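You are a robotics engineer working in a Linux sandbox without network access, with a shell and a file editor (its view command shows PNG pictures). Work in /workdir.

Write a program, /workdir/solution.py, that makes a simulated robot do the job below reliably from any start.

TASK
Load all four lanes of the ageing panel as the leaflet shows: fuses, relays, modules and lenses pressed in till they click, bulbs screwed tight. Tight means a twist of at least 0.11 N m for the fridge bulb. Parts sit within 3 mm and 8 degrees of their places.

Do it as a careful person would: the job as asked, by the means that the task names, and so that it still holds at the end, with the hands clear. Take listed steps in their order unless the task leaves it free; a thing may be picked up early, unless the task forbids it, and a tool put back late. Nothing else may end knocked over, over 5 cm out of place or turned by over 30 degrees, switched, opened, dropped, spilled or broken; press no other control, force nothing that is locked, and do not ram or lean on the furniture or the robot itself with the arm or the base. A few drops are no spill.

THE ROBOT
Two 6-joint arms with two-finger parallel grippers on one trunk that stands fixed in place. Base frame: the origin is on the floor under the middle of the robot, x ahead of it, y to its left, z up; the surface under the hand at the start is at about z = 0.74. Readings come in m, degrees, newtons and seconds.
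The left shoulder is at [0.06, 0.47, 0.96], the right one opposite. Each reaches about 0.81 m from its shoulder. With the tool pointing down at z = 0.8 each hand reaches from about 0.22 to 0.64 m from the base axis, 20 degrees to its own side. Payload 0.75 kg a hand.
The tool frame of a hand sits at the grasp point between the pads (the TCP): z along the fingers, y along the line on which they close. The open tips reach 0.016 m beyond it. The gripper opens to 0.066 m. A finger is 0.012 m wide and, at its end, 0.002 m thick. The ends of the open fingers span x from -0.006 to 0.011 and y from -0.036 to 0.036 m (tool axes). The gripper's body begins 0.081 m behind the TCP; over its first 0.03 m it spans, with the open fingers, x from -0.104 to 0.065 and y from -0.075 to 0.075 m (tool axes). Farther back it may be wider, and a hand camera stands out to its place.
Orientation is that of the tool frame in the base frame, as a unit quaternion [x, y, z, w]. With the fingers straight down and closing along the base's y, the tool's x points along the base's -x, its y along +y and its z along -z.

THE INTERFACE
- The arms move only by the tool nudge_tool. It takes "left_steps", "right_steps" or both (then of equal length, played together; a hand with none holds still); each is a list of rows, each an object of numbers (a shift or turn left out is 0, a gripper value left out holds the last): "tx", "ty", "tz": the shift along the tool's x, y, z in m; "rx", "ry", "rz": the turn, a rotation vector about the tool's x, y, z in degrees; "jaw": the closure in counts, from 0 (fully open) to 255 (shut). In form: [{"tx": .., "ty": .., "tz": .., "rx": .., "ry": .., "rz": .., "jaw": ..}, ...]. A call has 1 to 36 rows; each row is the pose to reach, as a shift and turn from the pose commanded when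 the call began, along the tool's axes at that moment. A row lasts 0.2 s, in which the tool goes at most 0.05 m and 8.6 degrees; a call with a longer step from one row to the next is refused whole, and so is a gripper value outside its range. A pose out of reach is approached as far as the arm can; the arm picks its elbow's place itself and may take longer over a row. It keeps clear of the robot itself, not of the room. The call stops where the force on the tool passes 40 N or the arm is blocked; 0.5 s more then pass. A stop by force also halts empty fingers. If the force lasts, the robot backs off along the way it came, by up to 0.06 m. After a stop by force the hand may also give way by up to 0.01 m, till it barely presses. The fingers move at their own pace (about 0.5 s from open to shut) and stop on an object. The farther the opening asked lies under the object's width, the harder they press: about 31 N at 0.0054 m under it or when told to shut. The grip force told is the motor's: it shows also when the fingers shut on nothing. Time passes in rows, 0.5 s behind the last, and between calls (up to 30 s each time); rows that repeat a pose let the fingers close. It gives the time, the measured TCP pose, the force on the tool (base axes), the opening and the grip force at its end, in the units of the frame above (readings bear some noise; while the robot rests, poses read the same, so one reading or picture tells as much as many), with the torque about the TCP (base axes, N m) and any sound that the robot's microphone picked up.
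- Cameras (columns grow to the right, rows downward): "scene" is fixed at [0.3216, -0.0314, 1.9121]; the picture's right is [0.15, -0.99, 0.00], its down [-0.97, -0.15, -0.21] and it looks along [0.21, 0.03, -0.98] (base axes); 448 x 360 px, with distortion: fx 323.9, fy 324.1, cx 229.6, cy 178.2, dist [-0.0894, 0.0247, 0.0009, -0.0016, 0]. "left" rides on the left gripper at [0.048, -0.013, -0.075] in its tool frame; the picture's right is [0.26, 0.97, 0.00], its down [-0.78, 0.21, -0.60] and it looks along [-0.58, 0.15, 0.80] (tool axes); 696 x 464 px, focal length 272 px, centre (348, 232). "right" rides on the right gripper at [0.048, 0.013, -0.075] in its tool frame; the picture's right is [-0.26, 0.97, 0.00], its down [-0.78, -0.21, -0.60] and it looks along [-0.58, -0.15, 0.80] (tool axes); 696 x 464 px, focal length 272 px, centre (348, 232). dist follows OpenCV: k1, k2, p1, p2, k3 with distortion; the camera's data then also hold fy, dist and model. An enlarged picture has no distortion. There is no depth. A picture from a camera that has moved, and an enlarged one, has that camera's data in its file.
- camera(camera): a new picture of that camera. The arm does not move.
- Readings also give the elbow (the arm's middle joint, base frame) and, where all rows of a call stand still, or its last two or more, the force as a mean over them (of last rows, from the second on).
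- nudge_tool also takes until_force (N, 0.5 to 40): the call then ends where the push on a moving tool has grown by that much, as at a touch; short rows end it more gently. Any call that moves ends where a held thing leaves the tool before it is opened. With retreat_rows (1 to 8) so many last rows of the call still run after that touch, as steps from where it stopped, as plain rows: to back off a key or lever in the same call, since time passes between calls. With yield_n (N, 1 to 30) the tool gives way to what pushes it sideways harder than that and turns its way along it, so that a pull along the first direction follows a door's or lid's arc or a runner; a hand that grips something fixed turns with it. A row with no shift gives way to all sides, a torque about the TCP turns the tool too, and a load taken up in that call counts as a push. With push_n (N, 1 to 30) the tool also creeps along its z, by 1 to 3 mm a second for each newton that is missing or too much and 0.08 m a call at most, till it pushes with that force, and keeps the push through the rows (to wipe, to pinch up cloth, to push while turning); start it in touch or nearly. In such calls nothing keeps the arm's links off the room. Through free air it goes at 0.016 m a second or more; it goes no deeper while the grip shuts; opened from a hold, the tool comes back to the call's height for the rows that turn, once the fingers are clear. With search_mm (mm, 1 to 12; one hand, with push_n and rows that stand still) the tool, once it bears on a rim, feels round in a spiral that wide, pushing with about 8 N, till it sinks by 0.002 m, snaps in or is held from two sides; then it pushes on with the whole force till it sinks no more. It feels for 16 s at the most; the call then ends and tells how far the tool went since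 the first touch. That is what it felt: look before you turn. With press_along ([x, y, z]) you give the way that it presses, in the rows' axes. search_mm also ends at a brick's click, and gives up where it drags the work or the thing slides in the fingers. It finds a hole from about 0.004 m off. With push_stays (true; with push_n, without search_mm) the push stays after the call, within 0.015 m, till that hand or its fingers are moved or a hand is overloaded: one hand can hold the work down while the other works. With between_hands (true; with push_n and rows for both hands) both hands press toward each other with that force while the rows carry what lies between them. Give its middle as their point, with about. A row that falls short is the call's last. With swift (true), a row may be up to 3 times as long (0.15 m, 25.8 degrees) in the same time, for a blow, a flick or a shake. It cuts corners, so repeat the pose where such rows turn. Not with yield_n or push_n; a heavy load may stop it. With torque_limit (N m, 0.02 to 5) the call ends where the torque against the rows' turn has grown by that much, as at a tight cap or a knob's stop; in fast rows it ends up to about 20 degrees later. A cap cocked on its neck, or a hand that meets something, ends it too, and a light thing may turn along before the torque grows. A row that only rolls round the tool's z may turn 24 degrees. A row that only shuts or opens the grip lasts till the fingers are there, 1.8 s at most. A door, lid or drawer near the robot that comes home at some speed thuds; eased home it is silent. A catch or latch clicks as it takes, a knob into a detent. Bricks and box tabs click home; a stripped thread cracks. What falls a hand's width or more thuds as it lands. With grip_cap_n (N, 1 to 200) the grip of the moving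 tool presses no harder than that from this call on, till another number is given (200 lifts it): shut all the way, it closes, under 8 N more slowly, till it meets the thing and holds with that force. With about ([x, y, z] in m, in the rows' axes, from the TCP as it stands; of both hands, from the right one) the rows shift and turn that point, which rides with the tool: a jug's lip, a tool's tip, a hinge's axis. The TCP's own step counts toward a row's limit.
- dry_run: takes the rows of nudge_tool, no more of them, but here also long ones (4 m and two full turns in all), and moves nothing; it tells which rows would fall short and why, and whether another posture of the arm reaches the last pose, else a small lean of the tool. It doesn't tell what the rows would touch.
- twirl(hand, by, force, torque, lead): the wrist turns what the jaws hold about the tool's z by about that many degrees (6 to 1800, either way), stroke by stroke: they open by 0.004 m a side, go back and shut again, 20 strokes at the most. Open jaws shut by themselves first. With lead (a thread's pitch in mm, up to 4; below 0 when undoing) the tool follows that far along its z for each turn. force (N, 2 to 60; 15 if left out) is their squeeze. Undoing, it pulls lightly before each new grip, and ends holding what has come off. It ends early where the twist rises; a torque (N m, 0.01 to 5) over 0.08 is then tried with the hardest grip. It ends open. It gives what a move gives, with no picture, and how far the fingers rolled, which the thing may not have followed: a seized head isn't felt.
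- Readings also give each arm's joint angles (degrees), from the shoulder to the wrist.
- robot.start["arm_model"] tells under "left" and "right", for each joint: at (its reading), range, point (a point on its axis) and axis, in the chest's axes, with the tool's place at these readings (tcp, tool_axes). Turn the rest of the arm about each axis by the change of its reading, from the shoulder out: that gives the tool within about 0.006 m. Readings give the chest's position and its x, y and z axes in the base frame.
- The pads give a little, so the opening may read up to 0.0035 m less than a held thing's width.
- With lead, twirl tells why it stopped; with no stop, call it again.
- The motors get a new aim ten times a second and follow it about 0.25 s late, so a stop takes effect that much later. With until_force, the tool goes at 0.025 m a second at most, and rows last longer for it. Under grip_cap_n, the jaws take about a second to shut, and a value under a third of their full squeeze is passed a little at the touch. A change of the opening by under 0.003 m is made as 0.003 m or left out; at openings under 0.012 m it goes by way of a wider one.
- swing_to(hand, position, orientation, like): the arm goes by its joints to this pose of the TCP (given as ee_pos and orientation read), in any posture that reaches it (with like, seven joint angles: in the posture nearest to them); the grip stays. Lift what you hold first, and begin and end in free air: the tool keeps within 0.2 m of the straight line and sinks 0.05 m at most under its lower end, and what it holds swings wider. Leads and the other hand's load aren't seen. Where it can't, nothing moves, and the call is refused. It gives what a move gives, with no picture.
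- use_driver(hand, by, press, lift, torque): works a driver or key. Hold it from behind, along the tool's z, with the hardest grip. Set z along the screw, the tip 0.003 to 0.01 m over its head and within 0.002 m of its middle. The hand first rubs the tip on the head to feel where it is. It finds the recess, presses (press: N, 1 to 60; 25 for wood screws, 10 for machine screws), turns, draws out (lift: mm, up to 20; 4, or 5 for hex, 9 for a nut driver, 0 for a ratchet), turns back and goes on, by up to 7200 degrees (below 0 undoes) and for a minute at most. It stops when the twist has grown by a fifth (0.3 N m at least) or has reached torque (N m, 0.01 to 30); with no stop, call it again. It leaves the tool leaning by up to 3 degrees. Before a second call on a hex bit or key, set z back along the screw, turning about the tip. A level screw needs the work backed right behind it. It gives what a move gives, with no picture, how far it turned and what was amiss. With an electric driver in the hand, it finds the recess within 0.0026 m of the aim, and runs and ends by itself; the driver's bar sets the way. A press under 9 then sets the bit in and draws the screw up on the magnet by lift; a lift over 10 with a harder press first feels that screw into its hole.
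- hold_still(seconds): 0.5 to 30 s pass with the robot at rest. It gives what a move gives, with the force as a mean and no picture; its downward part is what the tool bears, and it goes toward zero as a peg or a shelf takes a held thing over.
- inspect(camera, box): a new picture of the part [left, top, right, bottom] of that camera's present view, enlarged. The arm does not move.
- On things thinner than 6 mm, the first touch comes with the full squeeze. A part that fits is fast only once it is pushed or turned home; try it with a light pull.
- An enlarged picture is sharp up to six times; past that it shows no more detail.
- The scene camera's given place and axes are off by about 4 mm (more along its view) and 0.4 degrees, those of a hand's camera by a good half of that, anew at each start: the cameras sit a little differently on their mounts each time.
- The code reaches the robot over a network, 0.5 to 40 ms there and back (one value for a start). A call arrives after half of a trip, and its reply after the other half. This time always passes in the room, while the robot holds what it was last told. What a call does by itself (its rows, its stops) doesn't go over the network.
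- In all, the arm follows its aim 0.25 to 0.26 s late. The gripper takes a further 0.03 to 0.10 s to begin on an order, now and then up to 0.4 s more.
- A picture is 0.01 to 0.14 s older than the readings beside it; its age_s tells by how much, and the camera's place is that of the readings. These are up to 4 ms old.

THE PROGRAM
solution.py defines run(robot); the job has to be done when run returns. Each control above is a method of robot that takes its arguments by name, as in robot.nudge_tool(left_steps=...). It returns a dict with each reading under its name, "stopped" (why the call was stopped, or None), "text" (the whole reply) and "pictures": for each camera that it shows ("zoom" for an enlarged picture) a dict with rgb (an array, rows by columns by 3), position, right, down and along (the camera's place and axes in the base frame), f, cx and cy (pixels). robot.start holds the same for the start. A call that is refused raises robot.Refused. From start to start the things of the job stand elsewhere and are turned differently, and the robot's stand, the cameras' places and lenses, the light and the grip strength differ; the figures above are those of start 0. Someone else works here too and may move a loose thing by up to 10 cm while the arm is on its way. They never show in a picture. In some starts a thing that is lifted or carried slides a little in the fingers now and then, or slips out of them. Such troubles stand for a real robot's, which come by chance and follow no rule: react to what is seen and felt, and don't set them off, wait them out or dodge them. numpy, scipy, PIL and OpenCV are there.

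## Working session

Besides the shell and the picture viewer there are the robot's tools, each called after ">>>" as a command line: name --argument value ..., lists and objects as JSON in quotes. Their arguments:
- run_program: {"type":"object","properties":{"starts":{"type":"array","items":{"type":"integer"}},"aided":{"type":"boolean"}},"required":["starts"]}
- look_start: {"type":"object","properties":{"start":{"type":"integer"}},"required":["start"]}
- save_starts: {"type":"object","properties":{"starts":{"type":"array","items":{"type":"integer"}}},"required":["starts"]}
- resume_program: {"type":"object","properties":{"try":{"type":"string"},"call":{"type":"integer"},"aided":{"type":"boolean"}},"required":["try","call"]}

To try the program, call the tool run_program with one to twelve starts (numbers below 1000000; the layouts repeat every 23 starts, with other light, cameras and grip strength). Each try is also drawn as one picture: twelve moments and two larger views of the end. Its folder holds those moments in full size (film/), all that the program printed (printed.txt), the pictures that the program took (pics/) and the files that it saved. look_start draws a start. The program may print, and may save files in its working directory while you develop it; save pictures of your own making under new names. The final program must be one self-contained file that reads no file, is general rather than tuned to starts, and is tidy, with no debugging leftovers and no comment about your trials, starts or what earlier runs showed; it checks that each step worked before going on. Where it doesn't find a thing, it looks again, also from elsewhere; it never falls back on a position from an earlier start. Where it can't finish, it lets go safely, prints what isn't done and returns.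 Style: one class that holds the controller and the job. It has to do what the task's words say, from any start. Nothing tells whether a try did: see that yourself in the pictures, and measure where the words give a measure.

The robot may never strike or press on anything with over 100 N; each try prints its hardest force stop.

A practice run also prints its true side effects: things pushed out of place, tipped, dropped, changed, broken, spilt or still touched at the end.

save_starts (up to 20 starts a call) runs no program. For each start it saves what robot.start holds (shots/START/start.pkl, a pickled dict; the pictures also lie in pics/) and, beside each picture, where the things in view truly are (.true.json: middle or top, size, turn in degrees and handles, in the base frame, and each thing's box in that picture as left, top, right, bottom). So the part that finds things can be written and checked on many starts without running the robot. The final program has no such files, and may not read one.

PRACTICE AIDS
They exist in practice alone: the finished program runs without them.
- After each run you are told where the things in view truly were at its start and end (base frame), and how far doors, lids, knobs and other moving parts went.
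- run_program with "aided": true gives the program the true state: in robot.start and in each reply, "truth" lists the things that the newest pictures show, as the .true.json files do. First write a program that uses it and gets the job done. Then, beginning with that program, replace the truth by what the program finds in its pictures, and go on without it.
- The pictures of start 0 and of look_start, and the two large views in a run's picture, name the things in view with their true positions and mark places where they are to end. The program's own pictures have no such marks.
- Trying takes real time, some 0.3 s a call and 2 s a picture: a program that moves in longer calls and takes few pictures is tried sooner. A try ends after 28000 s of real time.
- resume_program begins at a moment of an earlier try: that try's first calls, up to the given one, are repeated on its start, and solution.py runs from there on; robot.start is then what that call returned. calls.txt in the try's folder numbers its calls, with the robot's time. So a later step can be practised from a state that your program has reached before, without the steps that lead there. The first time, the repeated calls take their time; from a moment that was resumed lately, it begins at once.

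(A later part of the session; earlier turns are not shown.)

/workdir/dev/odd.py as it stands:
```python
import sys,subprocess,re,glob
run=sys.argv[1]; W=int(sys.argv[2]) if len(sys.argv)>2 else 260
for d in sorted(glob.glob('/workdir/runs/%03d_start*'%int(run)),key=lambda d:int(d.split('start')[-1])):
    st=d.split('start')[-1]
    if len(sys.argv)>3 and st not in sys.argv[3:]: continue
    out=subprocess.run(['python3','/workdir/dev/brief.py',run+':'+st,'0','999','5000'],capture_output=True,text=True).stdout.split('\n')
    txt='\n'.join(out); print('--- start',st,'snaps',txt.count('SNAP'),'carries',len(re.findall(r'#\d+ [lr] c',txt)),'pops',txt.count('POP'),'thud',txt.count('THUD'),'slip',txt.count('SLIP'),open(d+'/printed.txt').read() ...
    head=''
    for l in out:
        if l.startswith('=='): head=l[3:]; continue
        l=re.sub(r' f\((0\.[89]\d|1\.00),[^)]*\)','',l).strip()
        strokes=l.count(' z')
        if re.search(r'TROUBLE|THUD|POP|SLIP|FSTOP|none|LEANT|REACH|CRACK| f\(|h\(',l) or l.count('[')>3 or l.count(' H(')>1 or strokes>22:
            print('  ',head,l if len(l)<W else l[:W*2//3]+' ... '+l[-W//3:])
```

View /workdir/runs/042_start30/film.png

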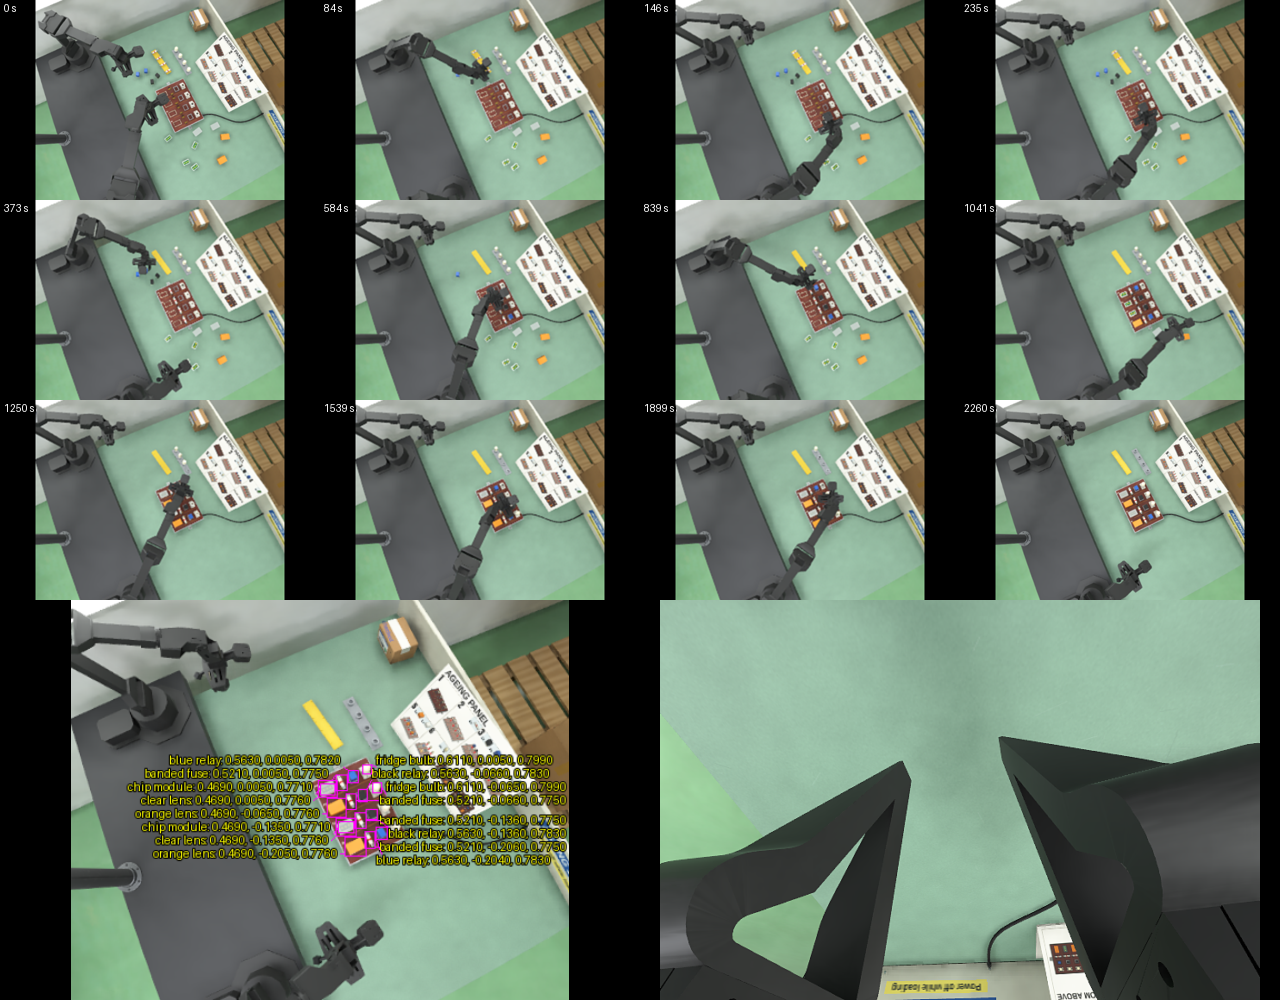

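```bash
cd /workdir && cp -r src dev/src_042 && python3 dev/odd.py 42 330
```

```text
--- start 17 snaps 16 carries 31 pops 0 thud 0 slip 0 
   fuse 2 #121 r c3.7 89/40>2 90/40: [-0.0 -0.6 6.3] p12:4.4 {-0.0 -0.8 2.6|-4 -1} h(0.89|-0,2,-2|-14,0,-0) [-0.1 0.8 7.5] SNAP p12:8.1 H(0.92|0.0 -0.1 0.5|-1 -2 0)
   blue relay 3 #220 l c14.3 -124/-35>None -90/55: f(0.69,0.68) h(0.63|0,-1,3|-0,-0,0) h(0.74|1,-3,0|1,0,-2) f(0.75,0.70)
   blue relay 3 #235 r c1.5 98/20>3 90/20: f(0.09,0.03) TROUBLE find
   blue relay 3 #243 l c14.7 94/-35>None -90/55: h(0.96|0,-3,-3|-1,0,1)
   blue relay 3 #277 r c1.6 89/15>3 90/15: [0.0 0.3 6.5] p12:3.2 h(0.93|-0,-1,1|5,-2,-2) {0.5 1.1 4.1|5 -2} SNAP p20:4.0 H(0.95|-0.0 0.1 -0.2|-1 -0 1)
   black relay 2 #303 r c2.1 35/25>2 -0/25: [-1.8 1.2 7.7] [0.5 1.3 7.3] p12:4.1 {0.0 0.3 3.5|0 2} p20:0.9 {0.3 0.2 2.2|0 1} H(0.92|0.9 -0.1 1.9|2 2 -1) p12:0.8 SNAP p19:2.3 H(0.97|1.0 0.3 -1.9|3 -1 2)
   black relay 1 #346 r c4.9 91/45>1 90/45: h(0.95|0,1,-1|4,1,-1) h(0.98|-0,-1,1|-5,-1,0) [0.5 0.6 7.9] p12:3.9 {0.5 0.9 4.3|-2 -1} p20:3.1 h(0.90|-0,0,1|4,-0,0) {0.4 1.1 2.0|1 -3} H(0.96|-1.1 -1.7 2.6|1 -0 -0) p12:1.5 SNAP p19:2.3 H(0.94|0.2 -0.8 1.1|6 -1 -0)
   orange lens 3 #492 r c6.7 -35/25>3 180/25: h(0.96|-3,-0,-6|-0,-1,0) [-0.7 -0.7 2.2] p12:1.2 {-0.5 -0.6 1.4|-0 1} SNAP p20:1.5 H(1.00|-0.0 -0.2 0.3|-0 1 0)
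   clear lens 2 #515 r c2.4 8/15>2 -0/15: [-0.7 -1.2 5.1] [-1.3 -0.6 5.1] [-0.8 -0.9 5.1] [-0.5 -0.4 2.5] p12:1.6 {-0.3 -0.1 1.1|0 -0} SNAP p20:1.1 H(1.00|-0.1 0.0 0.3|0 -0 -0)
   clear lens 0 #606 l c3.3 -91/30>0 -0/30: [-0.7 -1.3 6.6] [-1.0 -1.1 6.5] [-1.2 -1.6 6.5] [-0.2 -2.0 6.4] [-0.5 -1.0 6.3] [-0.6 -0.9 6.5] [-1.2 -2.1 6.5] [-0.3 -0.8 6.3] [-0.3 -1.5 6.4] [-0.8 -1.6 6.4] [-0.3 -1.2 6.1] [-0.9 -1.9 6.2] [-0.0 -0.8 6.2] [-0.2 -1.6 6.1] TROUBLE carry
   clear lens 0 #729 l c3.4 -91/25>0 -0/25: [0.6 -0.8 6.0] [0.2 -2.1 6.0] [0.4 -0.8 5.8] [-1.1 -0.4 5.7] [-0.6 -1.1 5.9] [-0.3 -1.5 6.0] [-0.7 -1.1 5.9] [-0.8 -1.2 6.0] [1.1 -1.3 7.1] h(0.98|-0,-0,-1|-1,4,-1) [-0.3 0.4 2.6] p12:1.1 {-0.1 -0.4 1.6|-0 1} SNAP p20:1.1 H(1.00|-0.1 -0.1 0.5|0 -0 -0)
   bulb 2 #943 r c6.3 44/49>2 -0/50: h(0.82|1,0,0|-0,-4,-0) [-1.0 0.1 8.1] stroke right 35 [ 75. -15.] z8.0/0.18 z7.28/0.16 z6.62/0.17 z5.83/0.19 z5.19/0.16 z4.5/0.13 z3.79/0.16 z3.14/0.1 z2.42/0.18 z1.72/0.17 z0.99/0.12 z0.34/0.3 z-0.34/0.24 z-0.43/0.33 z-0.33/0.35
   bulb 0 #1193 l c5.8 -60/50>0 -30/50: [-1.3 0.4 8.9] stroke left 50 [-15. -65.] z8.45/0.15 z7.83/0.13 z7.59/0.14 z7.32/0.09 z6.8/0.11 z6.38/0.15 z5.99/0.11 z5.24/0.12 z5.34/0.14 z4.85/0.18 z4.46/0.12 z4.02/0.17 z3.66/0.13 z3.25/0.17 z2.91/0.13 z2.54/0.12 z2.14/0.12 z1.63/0.1 z1.34/0.17 z0.92/0.13 z0.52/0.2 z0.12/0.36 z-0.03/0.35
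--- start 18 snaps 16 carries 29 pops 0 thud 0 slip 0 
   black relay 2 #246 r c2.1 89/25>2 0/25: [-0.7 1.3 7.0] p12:2.8 h(0.96|-1,0,0|-0,-6,-0) {0.6 1.5 4.7|1 -5} SNAP p20:3.7 H(0.94|1.1 0.1 -1.2|4 4 1)
   black relay 1 #291 r c3.5 0/35>1 0/35: h(0.89|-2,1,1|-0,-4,-1) [-0.4 1.2 8.5] h(0.91|3,-1,-3|0,3,0) [0.1 -0.3 7.7] p12:4.2 {0.7 -0.3 3.4|-0 6} p20:1.7 {1.5 -0.4 1.1|1 5} H(0.86|0.9 0.6 2.2|4 3 1) SNAP p12:2.1 H(0.97|-0.2 1.3 0.4|-2 -0 -1)
   clear lens 2 #497 r c2.4 -0/15>2 0/15: [-0.0 -1.4 4.9] [-0.8 -1.1 5.2] [-0.5 -1.1 5.1] [-0.6 0.1 5.1] [-0.5 -0.7 5.2] [-0.3 -0.3 2.4] SNAP p12:2.4 H(1.00|-0.0 -0.0 0.0|0 -0 -1)
   orange lens 1 #553 r c3.0 21/30>1 0/30: h(1.00|0,-0,-4|-1,-0,-0) [-0.2 -0.6 1.8] p12:0.5 {-0.2 -0.1 1.0|-0 1} SNAP p20:1.2 H(1.00|-0.1 -0.0 0.3|0 -0 -1)
   clear lens 0 #577 r c5.0 99/30>0 90/30: [0.6 -0.9 5.5] [-0.5 -1.5 5.6] [1.1 -1.5 5.2] [-0.7 -1.3 5.5] [0.1 -1.2 5.5] [1.3 -0.9 5.4] [-0.7 -0.6 2.5] p12:1.5 {-0.4 -0.5 0.9|-2 0} SNAP p20:0.9 H(1.00|0.1 0.1 -0.3|0 0 0)
   bulb 0 #1026 l c6.0 15/50>0 -30/50: [-1.6 0.4 9.1] stroke left 50 [-15. -65.] z8.26/0.13 z7.79/0.15 z7.65/0.17 z6.97/0.12 z6.58/0.14 z6.09/0.12 z5.82/0.13 z5.49/0.17 z5.0/0.11 z4.66/0.09 z4.34/0.09 z3.77/0.11 z3.61/0.14 z3.3/0. ... z2.26/0.12 z1.7/0.12 z1.6/0.12 z1.29/0.12 z0.92/0.08 z0.33/0.12 z0.12/0.31 z-0.16/0.27 z-0.38/0.22 z-0.12/0.37
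--- start 20 snaps 16 carries 30 pops 0 thud 0 slip 1 
   blue relay 3 #218 r c1.5 -0/15>3 89/15: h(0.93|0,1,-6|1,2,-0) [2.3 2.0 8.7] [0.0 0.3 6.5] p12:3.0 {0.0 0.2 3.9|0 0} SNAP p20:4.4 H(0.98|-0.6 -0.5 0.8|-1 3 -0)
   black relay 1 #276 r c4.0 84/40>1 89/40: [1.0 0.9 7.1] p12:0.9 {0.9 -0.3 7.2|0 -1} p20:4.6 h(0.88|-0,-0,1|-19,-0,-0) {0.2 -2.6 4.5|-20 -3} TROUBLE carry
   blue relay 0 #341 l c15.2 -119/10>None -30/10: f(0.00,0.00) TROUBLE find
   blue relay 0 #348 l c12.6 151/50>0 -1/50: h(0.97|1,-0,-1|0,7,-1) [-0.6 0.0 6.0] p12:3.0 {-0.8 0.0 4.5|-0 10} h(0.89|-1,0,-0|0,-9,-0) [0.3 -0.0 7.8] p12:3.8 {0.8 0.1 3.9|-3 -3} p20:1.0 {0.8 0.0 3.4|-3 -2} H(0.97|0.4 1.0 3.1|-4 -0 1) p12:1.0 SNAP p19:3.7 H(0.94|-1.5 -0.7 0.9|-2 1 1)
   clear lens 0 #588 r c10.4 -96/20>0 89/20: [0.7 -0.7 4.9] [-0.1 -1.0 5.0] [0.7 -0.6 4.9] [-0.5 -0.4 1.6] p12:0.7 {-0.0 -0.2 0.7|-0 0} SNAP p20:1.2 H(1.00|-0.0 0.2 -0.2|0 0 0)
   bulb 2 #741 l c18.3 0/50>0 -46/50: SLIP TROUBLE carry
   bulb 2 #761 l c18.8 0/45>0 -46/45: h(0.78|1,-1,1|-4,-6,-1) [-1.2 2.1 15.8] [0.4 -0.2 14.5] [0.5 -0.5 14.4] [-1.0 0.4 8.4]
   bulb 0 #1098 l c6.0 -60/50>0 -31/50: f(0.78,0.78) [-0.2 -0.2 13.4] [-0.8 0.2 7.9] stroke left 55 [-15. -65.] z7.91/0.26 z7.54/0.2 z7.12/0.25 z6.73/0.23 z6.32/0.22 z6.0/0.22 z5.44/0.22 z5.15/0.21 z4.72/0.19 z4.36/0.23 z3.95/0.25 ... z2.69/0.22 z2.29/0.22 z2.05/0.2 z1.65/0.23 z1.11/0.26 z0.78/0.18 z0.44/0.21 z0.06/0.28 z-0.38/0.48 z-0.56/0.46
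--- start 21 snaps 16 carries 29 pops 0 thud 0 slip 0 
   fuse 3 #63 r c4.8 90/41>3 90/40: [-0.0 1.2 5.9] p12:4.3 h(0.90|0,1,0|6,0,-0) {0.2 2.6 2.0|5 -0} h(0.87|-0,-1,1|4,-0,0) [0.1 -0.8 6.1] [0.1 1.2 6.0] [0.1 0.3 5.9] SNAP p12:6.1 H(0.92|0.0 -0.7 0.2|0 2 0)
   fuse 0 #204 l c7.9 -6/30>0 -90/30: [0.1 -1.0 6.9] p12:3.5 {0.2 -1.2 3.7|-2 -1} p20:1.8 h(0.93|-0,0,1|-5,0,0) {0.2 -1.3 2.2|-6 -1} [0.2 1.8 5.4] [0.3 -0.6 6.1] [0.3 -0.1 6.3] SNAP p12:6.1 H(0.91|0.0 0.3 0.3|-1 -2 0)
   black relay 2 #294 r c3.9 88/40>2 90/35: f(0.49,0.25) TROUBLE find
   black relay 2 #301 r c6.4 90/50>2 90/50: h(0.93|-0,-1,-1|-4,-0,-1) h(1.00|-0,2,-1|-4,0,-0) [0.1 0.9 4.9] p12:2.0 {0.3 0.6 3.0|-5 -0} p20:2.9 {0.2 0.0 0.2|-6 -1} H(0.79|-0.5 -0.6 6.4|-7 1 1) SNAP p12:1.9 H(0.84|-0.5 -2.5 1.4|4 3 -0)
   black relay 1 #369 r c3.6 -1/35>1 0/35: [-0.6 0.8 7.6] [-1.7 1.3 8.4] [-0.5 0.6 7.5] [-0.5 -1.1 8.9] [1.6 -0.4 8.5] [-0.9 1.1 8.3] [0.9 0.3 7.8] p12:4.0 {1.9 0.3 3.4|0 -4} p20:0.1 {2.4 0.3 3.0|1 -5} H(0.92|1.3 -0.4 2.6|1 1 -2) p12:0.4 SNAP p19:3.4 H(0.96|1.1 0.4 -1.5|2 -4 2)
   clear lens 2 #581 r c4.1 -100/5>2 90/5: [0.3 -0.8 5.2] [-0.7 -1.3 5.1] [-1.5 -0.2 5.2] [-0.8 -0.8 5.1] [0.1 -0.7 5.0] [-0.5 -0.3 3.1] p12:2.0 {-0.2 -0.3 1.1|-0 0} SNAP p20:0.9 H(0.99|0.1 -0.0 -0.1|-0 0 -0)
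   clear lens 0 #657 r c4.0 -2/35>0 0/35: [-0.7 -1.0 6.1] [-1.6 0.7 5.5] [-1.1 -0.3 4.2] [-1.4 -0.7 5.5] [-1.0 -0.2 4.0] [-1.4 0.1 6.2] [-1.3 -0.8 5.5] [-1.0 -0.5 5.7] [-1.1 -0.3 4.4] [-1.5 0.3 6.4] [-1.1 -0.4 4.4] [-1.7 0.7 6.6] [-1.2 -0.4 5.5] [-0.6 -0.1 4.9] p12:2.8 {-1.5 -0.2 1.9|1 1} SNAP p20:1.1 H(1.00|-0.5 0.1 0.9|0 0 -0)
   bulb 1 #1000 l c19.0 -60/50>0 -45/50: [1.3 -0.2 14.1] [0.3 -0.8 13.8] h(0.90|-1,1,0|3,4,-0) [-0.1 -0.3 13.6] [-1.2 1.2 10.5]
   bulb 1 #1046 r c7.2 45/49>1 15/50: [0.8 0.5 14.0] [-0.1 0.7 13.7] [-0.1 1.2 14.0] [-1.2 -0.1 8.1] stroke right 40 [65. 5.] z8.07/0.11 z7.6/0.11 z7.25/0.12 z6.78/0.15 z6.27/0.18 z5.83/0.15 z5.37/0.14 z4.85/0.14 z4.42/0.09 z3.95/0.11 z3.52/0.17 z3.06/0.13 z2.57/0.15 z2.07/0.07 z1.65/0.12 z1.16/0.11 z0.71/0.09 z0.3/0.32 z-0.15/0.39
   bulb 0 #1191 l c6.1 45/50>0 -45/50: [0.1 0.3 10.1] stroke left 55 [-15. -65.] z8.02/0.2 z8.0/0.21 z7.21/0.24 z6.78/0.16 z6.42/0.17 z6.0/0.13 z5.51/0.25 z5.22/0.17 z4.88/0.19 z4.81/0.23 z4.4/0.21 z4.0/0.24 z3.25/0.14 z2.82/0.09 z2.39/0.23 z2.38/0.21 z2.01/-0.02 z1.18/0.18 z1.16/0.14 z0.81/0.21 z0.49/0.28 z-0.33/0.49 z-0.1/0.41
--- start 22 snaps 16 carries 30 pops 0 thud 0 slip 0 
   blue relay 3 #230 r c1.5 89/20>3 90/20: [-0.0 0.4 6.9] p12:3.4 {0.6 1.4 3.4|4 -2} p20:1.3 {0.1 0.7 2.2|0 -1} H(1.00|0.0 0.5 2.4|-1 -0 1) p12:0.9 SNAP p19:3.1 H(0.98|0.0 -0.6 0.5|1 1 1)
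   black relay 2 #267 r c4.5 93/45>2 90/45: [0.1 0.1 7.3] p12:0.5 {0.4 0.7 7.1|-1 -0} p20:4.2 {0.2 0.3 3.3|-2 -1} H(0.91|-0.2 0.2 3.5|1 -1 1) p12:2.1 SNAP p19:4.2 H(0.94|-0.1 0.8 -0.6|7 2 2)
   black relay 1 #300 l c10.7 -88/15>None -0/15: f(0.76,0.60)
   clear lens 2 #474 r c3.2 10/30>2 -0/30: [-0.8 -0.7 4.0] [0.2 -0.4 5.2] [0.4 -0.8 5.5] [1.0 -0.7 5.5] [-0.6 -0.4 1.9] SNAP p12:1.6 H(1.00|-0.1 -0.0 0.3|0 0 -1)
   clear lens 0 #579 l c3.3 -90/30>0 -0/30: [-0.4 -1.2 6.2] [-1.3 -0.3 6.2] [-0.8 0.3 3.8] [-0.8 0.2 3.1] p12:1.4 {-0.9 0.2 1.7|-1 -0} SNAP p20:1.5 H(1.00|-0.2 -0.0 0.6|0 -0 0)
   bulb 3 #645 r c6.3 29/50>3 75/50: h(0.82|0,1,0|4,-2,0) [-0.4 -1.0 8.4] stroke right 25 [ 70. -20.] z8.37/0.09 z7.59/0.11 z6.99/0.1 z6.37/0.11 z5.47/0.13 z4.85/0.12 z4.21/0.11 z3.36/0.11 z2.77/0.09 z1.91/0.1 z1.24/0.08 z0.54/0.32 z0.06/0.33
   bulb 1 #887 r c6.3 44/49>1 15/50: h(0.79|1,0,0|0,-4,0) [1.0 0.1 14.3] [-0.9 0.1 8.1] stroke right 35 [65. 10.] z8.14/0.12 z7.67/0.15 z7.23/0.13 z6.84/0.15 z6.36/0.1 z6.02/0.16 z5.57/0.15 z5.14/0.13 z4.64/0.13 z4.24/0.1 z3.7/0.1 ... z3.4/0.09 z2.87/0.15 z2.47/0.13 z2.04/0.11 z1.69/0.12 z1.22/0.08 z0.77/0.09 z0.33/0.15 z-0.05/0.35 z-0.27/0.32
   bulb 0 #1028 l c5.9 15/45>0 -45/45: [-0.5 -0.1 7.8] stroke left 50 [-15. -65.] z7.93/0.22 z7.58/0.17 z7.6/0.15 z6.79/0.16 z6.38/0.18 z6.01/0.18 z5.48/0.28 z5.49/0.2 z5.27/0.17 z4.42/0.18 z4.43/0.18 z4.02/0.14 z3.68/0.12 z2.78/0.22 z2.44/0.16 z1.89/0.16 z2.06/0.18 z1.65/0.14 z1.3/0.21 z0.88/0.18 z-0.01/0.22 z0.11/0.44 z-0.03/0.41
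--- start 23 snaps 16 carries 29 pops 0 thud 0 slip 0 
   black relay 1 #255 r c4.0 4/40>1 -0/40: h(0.93|0,-0,-0|0,-6,-0) h(0.97|-0,0,1|0,6,-0) [0.4 0.1 7.0] p12:3.5 {1.8 -0.3 3.4|1 0} SNAP p20:3.4 H(0.92|0.8 -1.1 0.1|1 -1 -2)
   clear lens 2 #430 r c2.4 -2/15>2 -0/15: [-0.4 0.4 5.1] [-0.5 0.2 5.2] [-0.7 1.4 5.3] [-0.4 -0.9 5.0] [-0.5 -0.5 2.0] p12:1.2 {-0.2 0.1 1.1|-0 -0} SNAP p20:1.1 H(0.99|-0.1 -0.1 0.3|0 -0 -1)
   orange lens 1 #484 r c11.5 -16/25>None -30/25: h(0.95|-0,1,-4|2,2,0)
   bulb 2 #691 r c6.4 45/50>2 -0/50: h(0.84|3,-0,-0|-1,-5,0) [-1.2 0.1 8.2] stroke right 35 [ 75. -15.] z7.79/0.17 z7.07/0.21 z6.43/0.16 z5.77/0.15 z5.03/0.12 z4.32/0.16 z3.7/0.18 z3.04/0.15 z2.33/0.14 z1.61/0.18 z0.92/0.12 z0.25/0.33 z-0.44/0.28 z-0.46/0.32
   bulb 0 #930 l c6.0 30/50>0 -30/50: [-1.1 0.4 8.1] stroke left 50 [-20. -65.] z8.29/0.16 z8.12/0.16 z7.74/0.19 z7.35/0.13 z6.98/0.17 z6.67/0.18 z6.28/0.11 z6.0/0.14 z5.56/0.13 z5.25/0.14 z4.96/0.11 z4.46/0.15 z4.15/0.15 z3.81/0. ...  z2.77/0.14 z2.41/0.12 z2.06/0.11 z1.73/0.1 z1.37/-0.08 z1.01/0.15 z0.7/0.09 z0.34/0.32 z0.02/0.28 z-0.03/0.49
--- start 24 snaps 16 carries 29 pops 1 thud 0 slip 0 
   black relay 2 #237 r c2.0 91/25>2 89/25: [-1.1 0.8 8.6] [0.8 0.4 7.2] p12:3.5 {0.5 1.6 3.5|2 -0} p20:2.4 {0.7 1.9 1.4|2 -1} H(0.72|-1.0 -1.6 5.9|-1 1 1) SNAP p12:4.6 H(0.98|-0.2 -0.7 0.4|3 5 1)
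   module 1 #390 r c2.1 -3/15>1 -1/15: [-0.7 -0.1 3.9] p12:2.5 {-0.3 -0.2 1.2|0 0} p20:1.2 {-0.1 0.1 0.5|0 -0} H(1.00|-0.6 0.1 1.3|-0 0 -0) p12:0.8 p19:0.9 p24:1.1 H(0.97|-0.3 -0.1 1.0|-1 0 -0) p12:0.5 p19:0.7 p24:0.9 H(0.98|-0.3 -0.1 0.9|-1 0 -1) p12:1.2 p19:1.4 p24:1.5 H(0.96|-0.3 -0.1 1.0|-1 0 -1) TROUBLE home
   module 1 #448 r c2.3 -1/10>1 -1/10: POP [-0.9 -0.3 4.1] p12:2.8 {-0.5 -0.1 1.5|0 0} SNAP p20:1.0 H(0.98|-0.3 0.1 1.0|0 0 0)
   orange lens 3 #494 r c2.4 19/15>3 -1/15: [-0.9 0.1 5.9] [-0.4 0.6 5.6] [0.1 1.3 5.7] [-0.7 -0.5 2.4] p12:1.6 {-0.1 0.1 1.1|-1 1} SNAP p20:0.9 H(1.00|-0.2 -0.0 0.6|0 0 -0)
   orange lens 1 #566 r c3.1 -7/30>1 -1/30: [-0.6 1.0 6.5] [-0.6 -0.8 3.8] [-0.6 -0.1 5.6] [-0.1 -1.0 5.6] [-0.5 -0.2 6.5] [0.3 1.0 6.6] [0.5 0.7 6.4] [-0.4 -0.7 2.0] SNAP p12:2.0 H(1.00|-0.2 -0.1 0.7|0 -0 -0)
   clear lens 0 #639 r c8.4 -98/20>0 89/20: [-0.6 -1.6 5.1] [0.2 -1.7 5.5] [-1.3 -1.1 5.6] [-0.0 -0.7 4.3] [-0.7 -0.2 4.5] [-0.3 -1.2 5.7] [-0.5 -0.6 1.9] SNAP p12:2.2 H(1.00|0.0 0.0 -0.0|0 0 0)
   bulb 1 #953 r c6.2 44/45>1 14/45: h(0.77|3,0,-0|1,-6,0) [-0.4 0.6 13.8] [-1.1 -0.2 8.3] stroke right 40 [75. 0.] z7.98/0.19 z7.42/0.09 z6.86/0.15 z6.21/0.09 z5.57/0.13 z5.16/0.1 z4.46/0.11 z3.88/0.13 z3.44/0.15 z2.81/0.12 z2.23/0.06 z1.73/0.14 z1.07/0.17 z0.49/0.12 z-0.08/0.4 z-0.27/0.38
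   bulb 0 #1064 l c6.1 15/50>0 -46/50: [-0.8 0.2 7.9] stroke left 55 [-15. -65.] z7.86/0.23 z7.45/0.17 z7.09/0.2 z6.66/0.17 z6.23/0.13 z5.86/0.18 z5.48/0.17 z5.14/0.15 z4.72/0.16 z4.25/0.18 z3.83/0.19 z3.48/0.08 z3.01/0.17 z2.72/0.13 z2.28/0.13 z1.89/0.15 z1.53/0.19 z1.16/0.18 z0.8/0.06 z0.35/0.17 z-0.04/0.19 z-0.43/0.37 z-0.69/0.54
--- start 25 snaps 16 carries 29 pops 0 thud 0 slip 0 
   black relay 2 #260 r c6.0 21/45>2 0/45: h(0.93|-0,-0,1|2,-5,-1) h(0.98|1,0,-1|-0,5,1) [0.6 0.1 7.1] p12:3.4 {0.8 0.1 3.7|1 -0} p20:2.4 {1.3 0.1 1.5|2 -2} H(0.98|-1.2 0.3 2.2|4 -1 -1) p12:0.4 SNAP p19:1.5 H(0.99|-0.8 0.6 0.3|2 -4 1)
   bulb 2 #707 r c6.4 45/51>2 0/50: h(0.79|1,0,0|0,-4,-0) [-1.1 0.0 8.2] stroke right 35 [ 75. -15.] z7.71/0.07 z6.97/0.09 z6.29/0.15 z5.66/0.14 z5.06/0.13 z4.4/0.1 z3.53/0.11 z2.89/0.11 z2.26/0.15 z1.61/0.11 z0.84/0.16 z0.09/0.38 z-0.56/0.4
   bulb 1 #816 r c6.8 46/50>1 15/50: h(0.81|2,1,-0|1,-4,-0) [-1.5 -0.1 10.3] stroke right 40 [70. 5.] z7.94/0.12 z7.37/0.13 z6.89/0.12 z6.39/0.13 z5.87/0.16 z5.47/0.12 z5.02/0.15 z4.4/0.13 z3.9/0.15 z3.36/0.11 z2.94/0.18 z2.42/0.12 z1.94/0.16 z1.44/0.13 z0.85/0.08 z0.44/0.11 z-0.09/0.26 z-0.32/0.23 z-0.42/0.3 z-0.46/0.29
   bulb 0 #943 l c5.9 -60/50>0 -30/50: [-0.8 0.0 8.0] stroke left 50 [-15. -65.] z8.33/0.21 z7.98/0.19 z7.16/0.15 z7.22/0.14 z6.85/0.17 z6.41/0.19 z5.53/0.21 z5.6/0.16 z4.86/0.2 z4.37/0.17 z3.95/0.2 z4.01/0.21 z3.24/0.15 z2.84/0.19 z2.44/0.21 z2.04/0.2 z1.54/0.16 z1.16/0.17 z1.06/0.21 z0.4/0.19 z0.39/0.14 z-0.33/0.47 z-0.55/0.48
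--- start 26 snaps 16 carries 28 pops 0 thud 0 slip 0 
   black relay 1 #282 r c6.3 89/50>1 90/50: [0.4 -0.7 6.8] p12:3.0 {0.3 -2.0 4.1|-2 0} p20:3.1 {-0.3 -3.4 1.2|-3 -0} H(0.92|-0.1 -2.0 4.2|9 -0 -0) p12:0.6 p19:3.3 SNAP p24:6.6 H(0.92|-0.3 -0.3 -0.5|1 1 1)
   blue relay 0 #318 l c10.5 10/50>0 -0/50: h(0.92|-0,0,-3|0,2,0) [0.3 0.1 7.7] p12:3.6 {0.7 0.2 4.4|-2 0} p20:2.9 {1.0 -0.1 1.5|-5 1} H(0.96|1.2 1.3 1.5|-5 2 -1) SNAP p12:1.2 H(0.94|0.5 1.6 0.9|-4 -0 2)
   orange lens 3 #437 r c2.4 28/15>3 -0/15: h(0.97|-0,-0,-4|-1,-0,-0) [-0.5 -0.4 1.6] SNAP p12:1.9 H(1.00|-0.1 -0.0 0.3|-0 -0 -0)
   clear lens 0 #507 r c4.1 4/25>0 -0/25: h(0.99|-2,0,-4|-0,-0,1) [-1.7 -0.7 5.3] [-1.4 -0.1 5.4] [-0.3 -0.3 3.3] p12:2.4 {-0.3 0.1 0.9|1 0} SNAP p20:1.4 H(1.00|0.1 0.1 0.0|-0 -0 -0)
   bulb 0 #946 l c6.2 45/50>0 -30/50: [-1.0 0.3 8.0] stroke left 50 [-20. -60.] z8.44/0.08 z8.15/0.14 z7.82/0.15 z7.4/0.14 z7.13/0.16 z6.87/0.14 z6.56/0.13 z6.12/0.13 z5.98/0.15 z5.63/0.15 z5.13/0.19 z4.93/0.15 z4.57/0.14 z4.3/0.1 ...  z2.72/0.14 z2.36/0.13 z2.0/0.15 z1.74/0.14 z1.46/0.17 z1.15/0.14 z0.86/0.13 z0.55/0.16 z0.16/0.37 z-0.07/0.45
--- start 27 snaps 16 carries 32 pops 0 thud 0 slip 0 
   fuse 3 #70 r c4.2 90/40>3 90/40: TROUBLE carry
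   black relay 2 #299 r c2.1 0/20>2 0/20: [0.5 1.4 7.4] h(0.95|0,-0,-0|0,5,0) [-0.2 1.6 8.2] [0.5 1.2 7.2] p12:5.0 h(0.96|-1,0,1|-0,-4,-0) {0.7 1.4 3.4|1 -6} SNAP p20:2.7 H(0.99|1.7 0.1 -2.5|2 3 1)
   black relay 1 #361 r c3.3 -0/35>1 0/35: [0.2 0.1 7.0] p12:3.7 h(0.86|-1,0,1|-2,-5,1) {1.0 -0.0 5.0|-2 -6} SNAP p20:3.7 H(0.92|0.8 0.3 -0.5|4 0 1)
   clear lens 0 #610 r c4.3 16/25>0 0/25: [-0.8 -0.1 5.3] [-0.7 -0.4 4.2] [-1.2 0.5 5.3] [-1.1 -0.2 5.1] [-1.2 -0.1 5.2] [-0.6 -0.4 5.0] p12:4.0 {-0.4 0.1 1.3|0 0} SNAP p20:1.3 H(1.00|-0.0 0.1 0.1|0 -0 -0)
   bulb 3 #668 l c18.5 0/50>0 -30/50: h(0.82|1,-0,1|-2,-5,0) [-1.0 -0.0 7.9]
   bulb 2 #790 l c18.2 -0/50>0 -30/50: f(0.79,0.79) [-0.7 0.1 7.8]
   bulb 1 #940 r c6.3 45/50>1 15/50: h(0.85|2,0,-0|1,-4,0) [0.1 0.4 13.2] [-1.1 -0.1 8.7] stroke right 40 [70. 0.] z8.18/0.11 z7.56/0.1 z6.98/0.14 z6.46/0.19 z5.87/0.16 z5.39/0.14 z4.87/0.17 z4.32/0.13 z3.8/0.19 z3.34/0.13 z2.75/0.16 z2.18/0.14 z1.66/0.16 z1.09/0.13 z0.6/0.17 z0.09/0.42 z-0.28/0.46
   bulb 0 #1080 l c5.9 15/50>0 -30/50: [-0.0 -0.7 13.3] [-1.0 0.3 8.0] stroke left 50 [-15. -65.] z8.42/0.18 z8.04/0.2 z7.69/0.17 z7.26/0.21 z6.95/0.19 z6.42/0.23 z6.13/0.18 z5.74/0.15 z5.27/0.18 z4.93/0.16 z4.48/0.12 z3.72/0.13 z ...  z2.58/0.17 z2.23/0.16 z2.24/0.22 z1.37/0.2 z0.96/0.16 z0.61/0.18 z0.13/0.16 z-0.2/0.31 z-0.5/0.37 z-0.43/0.43
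--- start 28 snaps 16 carries 29 pops 0 thud 0 slip 0 
   black relay 1 #291 r c3.5 120/35>1 0/35: [-1.3 1.3 8.0] [2.9 -0.7 8.6] [-1.2 1.3 7.7] [-0.4 0.3 7.3] p12:2.8 h(0.89|-1,1,2|-3,-7,3) {1.0 0.2 6.5|-3 -7} h(0.97|3,-1,-3|2,4,-2) [-1.9 0.1 8.0] p12:0.9 {-1.8 0.4 7.5|-0 3} p20:2.0 h(0.97|- ... |2 -2} p20:1.9 {2.0 0.1 2.0|3 -2} H(0.87|0.2 0.0 2.1|5 0 0) p12:1.1 SNAP p19:2.5 H(0.95|0.3 -0.1 -0.5|1 -7 -0)
   blue relay 0 #379 l c11.8 -7/45>0 0/45: h(0.95|-0,0,-4|0,4,0) [0.3 -0.1 7.1] p12:3.1 {0.1 -0.2 4.2|-1 1} SNAP p20:4.0 H(0.95|0.8 0.8 0.4|-4 1 -2)
   orange lens 3 #495 r c3.9 -107/10>3 90/10: [0.7 -0.8 5.2] [-0.8 -0.1 4.6] [-0.6 -0.1 4.6] [-0.2 -0.2 1.2] SNAP p12:1.9 H(1.00|0.0 0.0 0.2|-0 0 0)
   clear lens 0 #606 r c3.8 14/30>0 0/30: [-0.0 -0.4 6.1] [-0.7 0.3 6.4] [-0.0 -0.2 5.2] [-1.0 -0.3 5.2] [-0.6 0.2 6.2] [-1.7 0.0 5.4] [0.6 -1.5 6.2] [-0.7 -0.0 3.6] p12:2.4 {-0.6 0.2 1.1|1 1} SNAP p20:1.1 H(1.00|-0.2 0.2 0.4|-0 -0 -1)
   bulb 2 #827 r c6.4 46/49>2 0/50: h(0.79|2,-0,-0|0,-4,-0) [-1.0 0.2 8.2] stroke right 35 [ 75. -15.] z7.95/0.08 z7.24/0.06 z6.59/0.09 z5.78/0.11 z5.06/0.11 z4.31/0.09 z3.81/0.09 z3.02/0.1 z2.35/0.14 z1.66/0.06 z0.89/0.1 z0.15/0.43 z-0.47/0.32
   bulb 1 #939 r c6.3 45/49>1 15/50: [-0.8 -0.2 8.0] stroke right 40 [70. 0.] z8.04/0.13 z7.5/0.15 z6.84/0.14 z6.36/0.13 z5.76/0.13 z5.26/0.1 z4.79/0.13 z4.17/0.16 z3.64/0.11 z3.08/0.09 z2.6/0.13 z2.02/0.14 z1.54/0.12 z1.02/0.13 z0.47/0.14 z-0.1/0.18 z-0.42/0.04 z-0.3/0.25 z-0.35/0.28 z-0.3/0.1 z-0.41/0.28 z-0.47/0.23 z-0.41/0.29
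   bulb 0 #1081 l c5.8 15/45>0 -45/45: [-0.4 0.3 8.1] stroke left 50 [-15. -65.] z8.03/0.2 z7.62/0.13 z7.68/0.21 z6.85/0.16 z6.43/0.16 z6.03/0.18 z5.64/0.12 z5.28/0.18 z4.92/0.16 z4.48/0.14 z4.08/0.19 z3.68/0.18 z3.28/0.18 z2.88/0.17 z2.51/0.21 z2.16/0.12 z1.68/0.13 z1.33/0.2 z0.94/0.15 z0.43/0.18 z0.15/0.18 z-0.23/0.41 z-0.51/0.41
--- start 30 snaps 16 carries 34 pops 0 thud 0 slip 0 
   fuse 3 #65 r c4.0 90/36>3 90/35: [0.1 1.5 5.9] [0.2 1.3 6.1] p12:5.0 h(0.90|-0,-0,1|6,0,-0) {0.2 1.2 2.3|6 -1} [0.0 -0.3 6.1] SNAP p12:6.6 H(0.85|0.1 -0.7 0.1|0 -1 0)
   black relay 2 #300 r c2.3 2/30>2 91/30: [0.8 0.7 6.4] p12:3.2 {0.2 1.8 3.1|5 1} p20:1.8 {-0.0 1.1 1.4|1 -0} H(0.83|-0.5 -0.7 1.7|-3 3 -0) p12:1.1 SNAP p19:2.7 H(0.92|-0.4 -0.2 -0.0|2 3 1)
   black relay 1 #337 l c10.7 -68/15>None -0/15: h(0.90|0,0,3|3,0,1)
   blue relay 0 #379 l c8.8 60/50>0 -89/50: [0.0 0.2 8.7] [-0.3 0.6 8.7] [0.3 -1.4 8.1] [-0.9 0.2 8.9] [-0.6 -0.3 8.3] p12:1.6 {-0.8 1.6 8.5|2 -0} [-0.2 0.4 8.2] p12:1.5 {0.4 0.2 7.5|2 -1} p20:5.2 h(0.88|0,0,0|21,1,1) {0.1 2.5 4.2|25 -2} TROUBLE carry
   blue relay 0 #455 l c9.2 60/55>0 -89/55: [-0.1 0.1 9.3] p12:1.6 {0.4 -0.7 8.9|-3 -3} h(0.93|0,-1,-2|10,2,0) h(0.92|0,-1,-1|4,1,1) [0.3 0.8 6.3] REACH p12:2.6 {0.4 0.8 4.3|8 2} p20:3.1 {0.3 0.5 2.0|7 -0} H(0.91|0.2 -0.2 3.7|-8 -1 -1)  ...  p19:8.2 p24:9.1 H(0.87|1.1 0.8 1.7|-11 1 2) p12:5.0 p19:6.4 p24:7.4 H(0.94|0.4 1.9 2.0|-10 2 -0) TROUBLE home
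   blue relay 0 #531 l c7.3 0/48>0 1/50: TROUBLE carry
   blue relay 0 #543 l c7.7 -1/50>0 0/45: h(0.94|0,0,0|-0,5,-1) FSTOP [0.7 0.4 3.9] p12:2.0 {0.7 0.2 2.6|-3 -3} p20:2.2 {1.1 0.2 1.0|-2 -2} H(0.94|1.0 1.0 0.5|-2 -6 -2) SNAP p12:1.6 p19:2.2 p24:2.3 H(0.93|-0.7 -0.2 0.6|-4 -0 1)
   clear lens 2 #707 r c2.9 1/25>2 0/25: [-0.9 -0.6 1.1] p12:1.4 {-0.8 -0.3 0.1|0 0} p20:0.1 {-0.8 -0.3 0.1|0 0} H(1.00|-0.6 -0.3 0.2|-0 -0 -0) TROUBLE lens
   bulb 2 #979 r c6.2 46/50>2 0/50: f(0.78,0.78) [-0.7 0.2 8.0] stroke right 35 [ 75. -15.] z8.31/0.1 z7.59/0.11 z6.88/0.11 z6.28/0.11 z5.56/0.08 z4.86/0.08 z4.16/0.08 z3.31/0.1 z2.62/0.1 z1.96/0.11 z1.36/0.06 z0.5/0.28 z-0.06/0.29
   bulb 1 #1089 r c6.2 45/50>1 16/50: h(0.77|1,0,0|1,-5,0) [-0.7 0.0 8.0] stroke right 35 [65. 10.] z8.34/0.08 z8.05/0.07 z7.37/0.09 z7.02/0.06 z6.58/0.08 z6.21/0.08 z5.62/0.07 z5.34/0.07 z4.84/0.08 z4.53/0.07 z3.87/0.08 z3.54/0.0 z3.07/0.05 z2.7/0.06 z2.35/0.05 z1.85/0.06 z1.34/0.06 z0.99/0.06 z0.52/0.09 z0.15/0.29 z-0.15/0.23
   bulb 0 #1222 l c5.3 -45/45>0 -44/45: f(0.77,0.78) h(0.84|-1,1,-1|4,6,-0) [3.8 -5.3 17.0] [-1.0 0.5 8.4] stroke left 50 [-15. -65.] z8.4/0.18 z7.97/0.19 z7.2/0.19 z7.23/0.15 z6.87/0.14 z5.95/0.18 z5.58/0.19 z5.24/0.23 z4.85/0.17 ... 67/0.21 z1.31/0.19 z0.91/0.16 z0.55/0.16 z0.12/0.22 z-0.23/0.27 z-0.39/0.36 z-0.41/0.31 z-0.4/0.22 z-0.45/0.44
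```

```bash
cd /workdir && cat > dev/seg.sh <<'EOF'
#!/bin/sh
# seg.sh run start from to [width]
awk -v a=$3 -v b=$4 '/^   #[0-9]+ /{n=substr($1,2)+0} n>=a && n<=b' /workdir/runs/$1_start$2/dev.txt | grep -v "sight\| al " | sed 's/ M [-0-9.]* [-0-9.]* [-0-9.]* / /' | cut -c1-${5:-170}
EOF
chmod +x dev/seg.sh; dev/seg.sh 042 24 400 411; echo; dev/seg.sh 042 24 448 454 250; echo; dev/seg.sh 042 20 741 765 250; echo; dev/seg.sh 042 27 70 90
```

```text
   #401 nu r 5  t 638.8 p 464.7 -60.1 801.8 F 2 2 3 w 24.8 32.8 
   held module 0.96 0.93 [ 0.01 -0.02 -0.03 -0.15  0.12 -0.14] at [465.6 -70.8 781.1] [([0.469, -0.065, 0.78], -90.0, 0)]
   #403 nu r 2  t 640.3 p 464.7 -59.7 801.4 F 0 0 0 w 24.8 33.5 
   #404 nu r 2  t 641.2 p 464.9 -59.9 801.3 F -2 -1 1 w 24.8 32.7 
   #405 nu r 2  t 642.2 p 465.8 -59.7 801.3 F 1 1 0 w 24.8 32.7 
   #406 nu r 5  t 643.7 p 465.1 -60.3 795.5 F 0 0 3 w 24.8 32.6 
   held module 0.96 0.95 [-0.    0.02  0.    0.05  0.04 -0.03] at [465.8 -70.9 774.7] [([0.469, -0.065, 0.774], -90.0, 1)]
   off [-0.67 -0.15  3.86  0.42  0.41  0.02]
   #408 nu r 6  t 646.1 p 465.2 -60.1 793.0 F -3 -3 15 w 24.8 33.1 
   pressed 12 [ 0.09  0.25 -2.52  0.14 -0.   -0.21]
   held module 0.95 0.91 [ 0.17 -0.06 -0.16 -0.09 -0.14  0.23] at [466.1 -70.7 772. ] [([0.469, -0.065, 0.771], -90.0, 1)]
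   after [-0.3  -0.22  1.18  0.49  0.32 -0.08]
   #410 nu r 6  t 648.4 p 465.7 -59.8 791.8 F -1 -3 24 w 24.8 32.7 
   pressed 20 [ 0.31  0.38 -1.25  0.24  0.37 -0.08]
   held module 0.95 0.92 [-0.01 -0.03  0.42 -0.36 -0.98  0.03] at [466.4 -70.4 771.2] [([0.469, -0.065, 0.771], -90.0, 0)]
   after [-0.1   0.07  0.5   0.31 -0.39 -0.14]

   #448 nu r 1  t 695.7 p 472.4 -61.1 820.6 F 1 0 -4 w 39.5 0.2 
   home module 0.96 0.95 [-0.3  -0.09  0.96 -0.68  0.11 -0.52] at [466.3 -71.  772.1] [([0.469, -0.065, 0.771], -90.0, 0)]
   TROUBLE home
   TRUTH []
PLAN module right cost 2.3 from [ 0.466 -0.071  0.772] yaw -1 lean 10 q [47, 51, 61, -7, 60, 50] to 1 [ 0.467 -0.071  0.771] yaw -1 lean 10 q [47, 51, 62, -7, 58, 49]
   #451 nu r 6  t 698.2 p 467.8 -58.8 816.0 F -4 -3 2 w 36.5 0.0 
   find module 0.96 0.98 [-0.18  0.28 -0.19  0.51  0.11  0.35] at [466.1 -70.8 771.9] [([0.469, -0.065, 0.771], -90.0, 0)]
   #453 nu r 6  t 700.4 p 466.9 -59.1 795.7 F -2 -1 2 w 36.5 0.0 
   #454 nu r 2  t 701.4 p 467.8 -59.6 792.9 F 0 1 1 w 36.5 0.0 

   #741 nu r 7  t 1145.8 p 611.4 -198.4 860.7 F 3 0 -4 w 40.3 0.0 
   ===== bulb 2
PLAN bulb left cost 18.3 from [0.649 0.183 0.776] yaw 0 lean 50 q [32, 52, 73, -67, 28, 91] to 0 [0.611 0.001 0.807] yaw -46 lean 50 q [37, 59, 53, 18, 21, -18]
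   #742 nu r 31  t 1152.6 p 304.9 -422.2 931.2 F 4 2 -1 w 40.3 0.0 
   #743 nu l 30  t 1159.2 p 650.1 201.7 837.2 F -4 3 3 w 36.8 0.1 
   find bulb 0.81 0.81 [ 2.37  1.02 -0.3   0.    0.    0.  ] at [651.4 184.4 775.7] 
   #745 nu l 10  t 1162.3 p 652.1 203.7 796.5 F -5 3 4 w 36.8 0.1 
   #746 nu l 2  t 1163.3 p 651.3 205.4 791.6 F -4 4 3 w 36.8 0.0 
   #747 nu l 2  t 1164.2 p 651.1 203.1 792.5 F -3 3 2 w 36.8 0.1 
   #748 nu l 2  t 1165.1 p 651.0 206.0 792.8 F -1 1 0 w 36.8 0.0 
   #749 nu l 1 {'grip_cap_n': 20} t 1166.7 p 650.9 206.2 792.5 F 1 0 1 w 24.2 18.9 
   held bulb 0.86 0.82 [-0.13 -0.37 -0.26 -3.25 -0.23 -0.2 ] at [651.2 185.6 775.5] 
   #751 nu l 5  t 1170.5 p 650.4 206.2 820.1 F -1 0 0 w 0.0 23.3 stopped in row 5 (left hand): the held thing left the tool; the commanded pose is now the measured one
   TROUBLE carry
   TRUTH []
   #753 nu l 2  t 1171.4 p 650.5 206.2 820.2 F -2 2 1 w 0.0 22.3 
   #754 nu l 1  t 1172.3 p 650.3 206.1 819.9 F -1 1 -1 w 36.0 0.1 
   #755 nu l 7  t 1174.3 p 648.5 205.9 854.7 F 0 0 -5 w 36.0 0.0 
   #756 nu l 1  t 1175.0 p 648.7 205.9 855.1 F 0 0 -4 w 36.0 0.1 
   #757 nu l 7  t 1176.9 p 647.7 206.3 888.0 F 1 0 -4 w 36.0 0.1 
   #758 sw l 0  t 1177.7 p 645.5 206.8 887.1 F 1 0 -5 w 36.0 0.0 
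   #759 nu l 33  t 1184.8 p 263.3 494.4 1001.8 F 5 0 1 w 36.0 0.1 
   #760 sw r 0  t 1185.6 p 303.0 -422.7 939.1 F 1 0 -4 w 40.3 0.0 
   #761 nu r 34  t 1193.0 p 76.3 -697.4 1001.7 F 1 -1 -4 w 40.3 0.0 
PLAN bulb left cost 18.8 from [0.646 0.185 0.776] yaw 0 lean 45 q [31, 52, 71, -51, 30, 76] to 0 [0.611 0.001 0.807] yaw -46 lean 45 q [38, 61, 45, 12, 31, -12]

   #70 nu l 4  t 108.1 p 521.5 13.9 815.9 F 7 -6 -4 w 24.8 0.0 
PLAN fuse right cost 4.2 from [0.52  0.005 0.781] yaw 90 lean 40 q [36, 60, 51, 44, 50, -78] to 3 [ 0.52  -0.206  0.775] yaw 90 lean 40 q [15, 43, 87, 55, 51, -111]
   #71 nu l 34  t 115.5 p 300.9 421.1 929.7 F 5 -2 0 w 24.8 0.1 
   #72 nu r 36  t 123.5 p 616.2 -374.5 923.3 F -7 -1 1 w 24.2 0.0 
   #73 nu r 16  t 127.3 p 525.1 -1.7 822.6 F -5 -4 3 w 24.2 0.0 
   find fuse 0.96 0.95 [ 0.15  1.06 -0.17  0.18  0.05  0.57] at [520.2   5.7 781.2] [([0.521, 0.006, 0.781], -90.0, 10)]
   #75 nu r 6  t 129.4 p 527.9 -1.0 806.8 F -1 0 3 w 24.2 0.0 
   TROUBLE carry
   TRUTH []
   #77 nu r 1  t 130.1 p 527.9 -1.0 806.6 F 0 -1 3 w 24.2 0.1 
   #78 nu r 7  t 132.0 p 528.6 -2.1 844.8 F 1 1 -4 w 24.2 0.0 
   #79 nu l 12  t 135.0 p 267.8 498.5 1000.4 F 1 -1 -4 w 24.8 0.0 
   #80 nu r 36  t 142.7 p 327.9 -724.2 1003.7 F 5 -5 0 w 24.2 0.0 
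   #81 nu r 16  t 146.4 p 83.7 -687.0 1001.1 F 1 -5 1 w 24.2 0.2 
PLAN fuse right cost 5.5 from [0.52  0.006 0.781] yaw 90 lean 43 q [35, 62, 49, 48, 52, -78] to 3 [ 0.52  -0.206  0.775] yaw 90 lean 45 q [13, 45, 88, 62, 53, -117]
```

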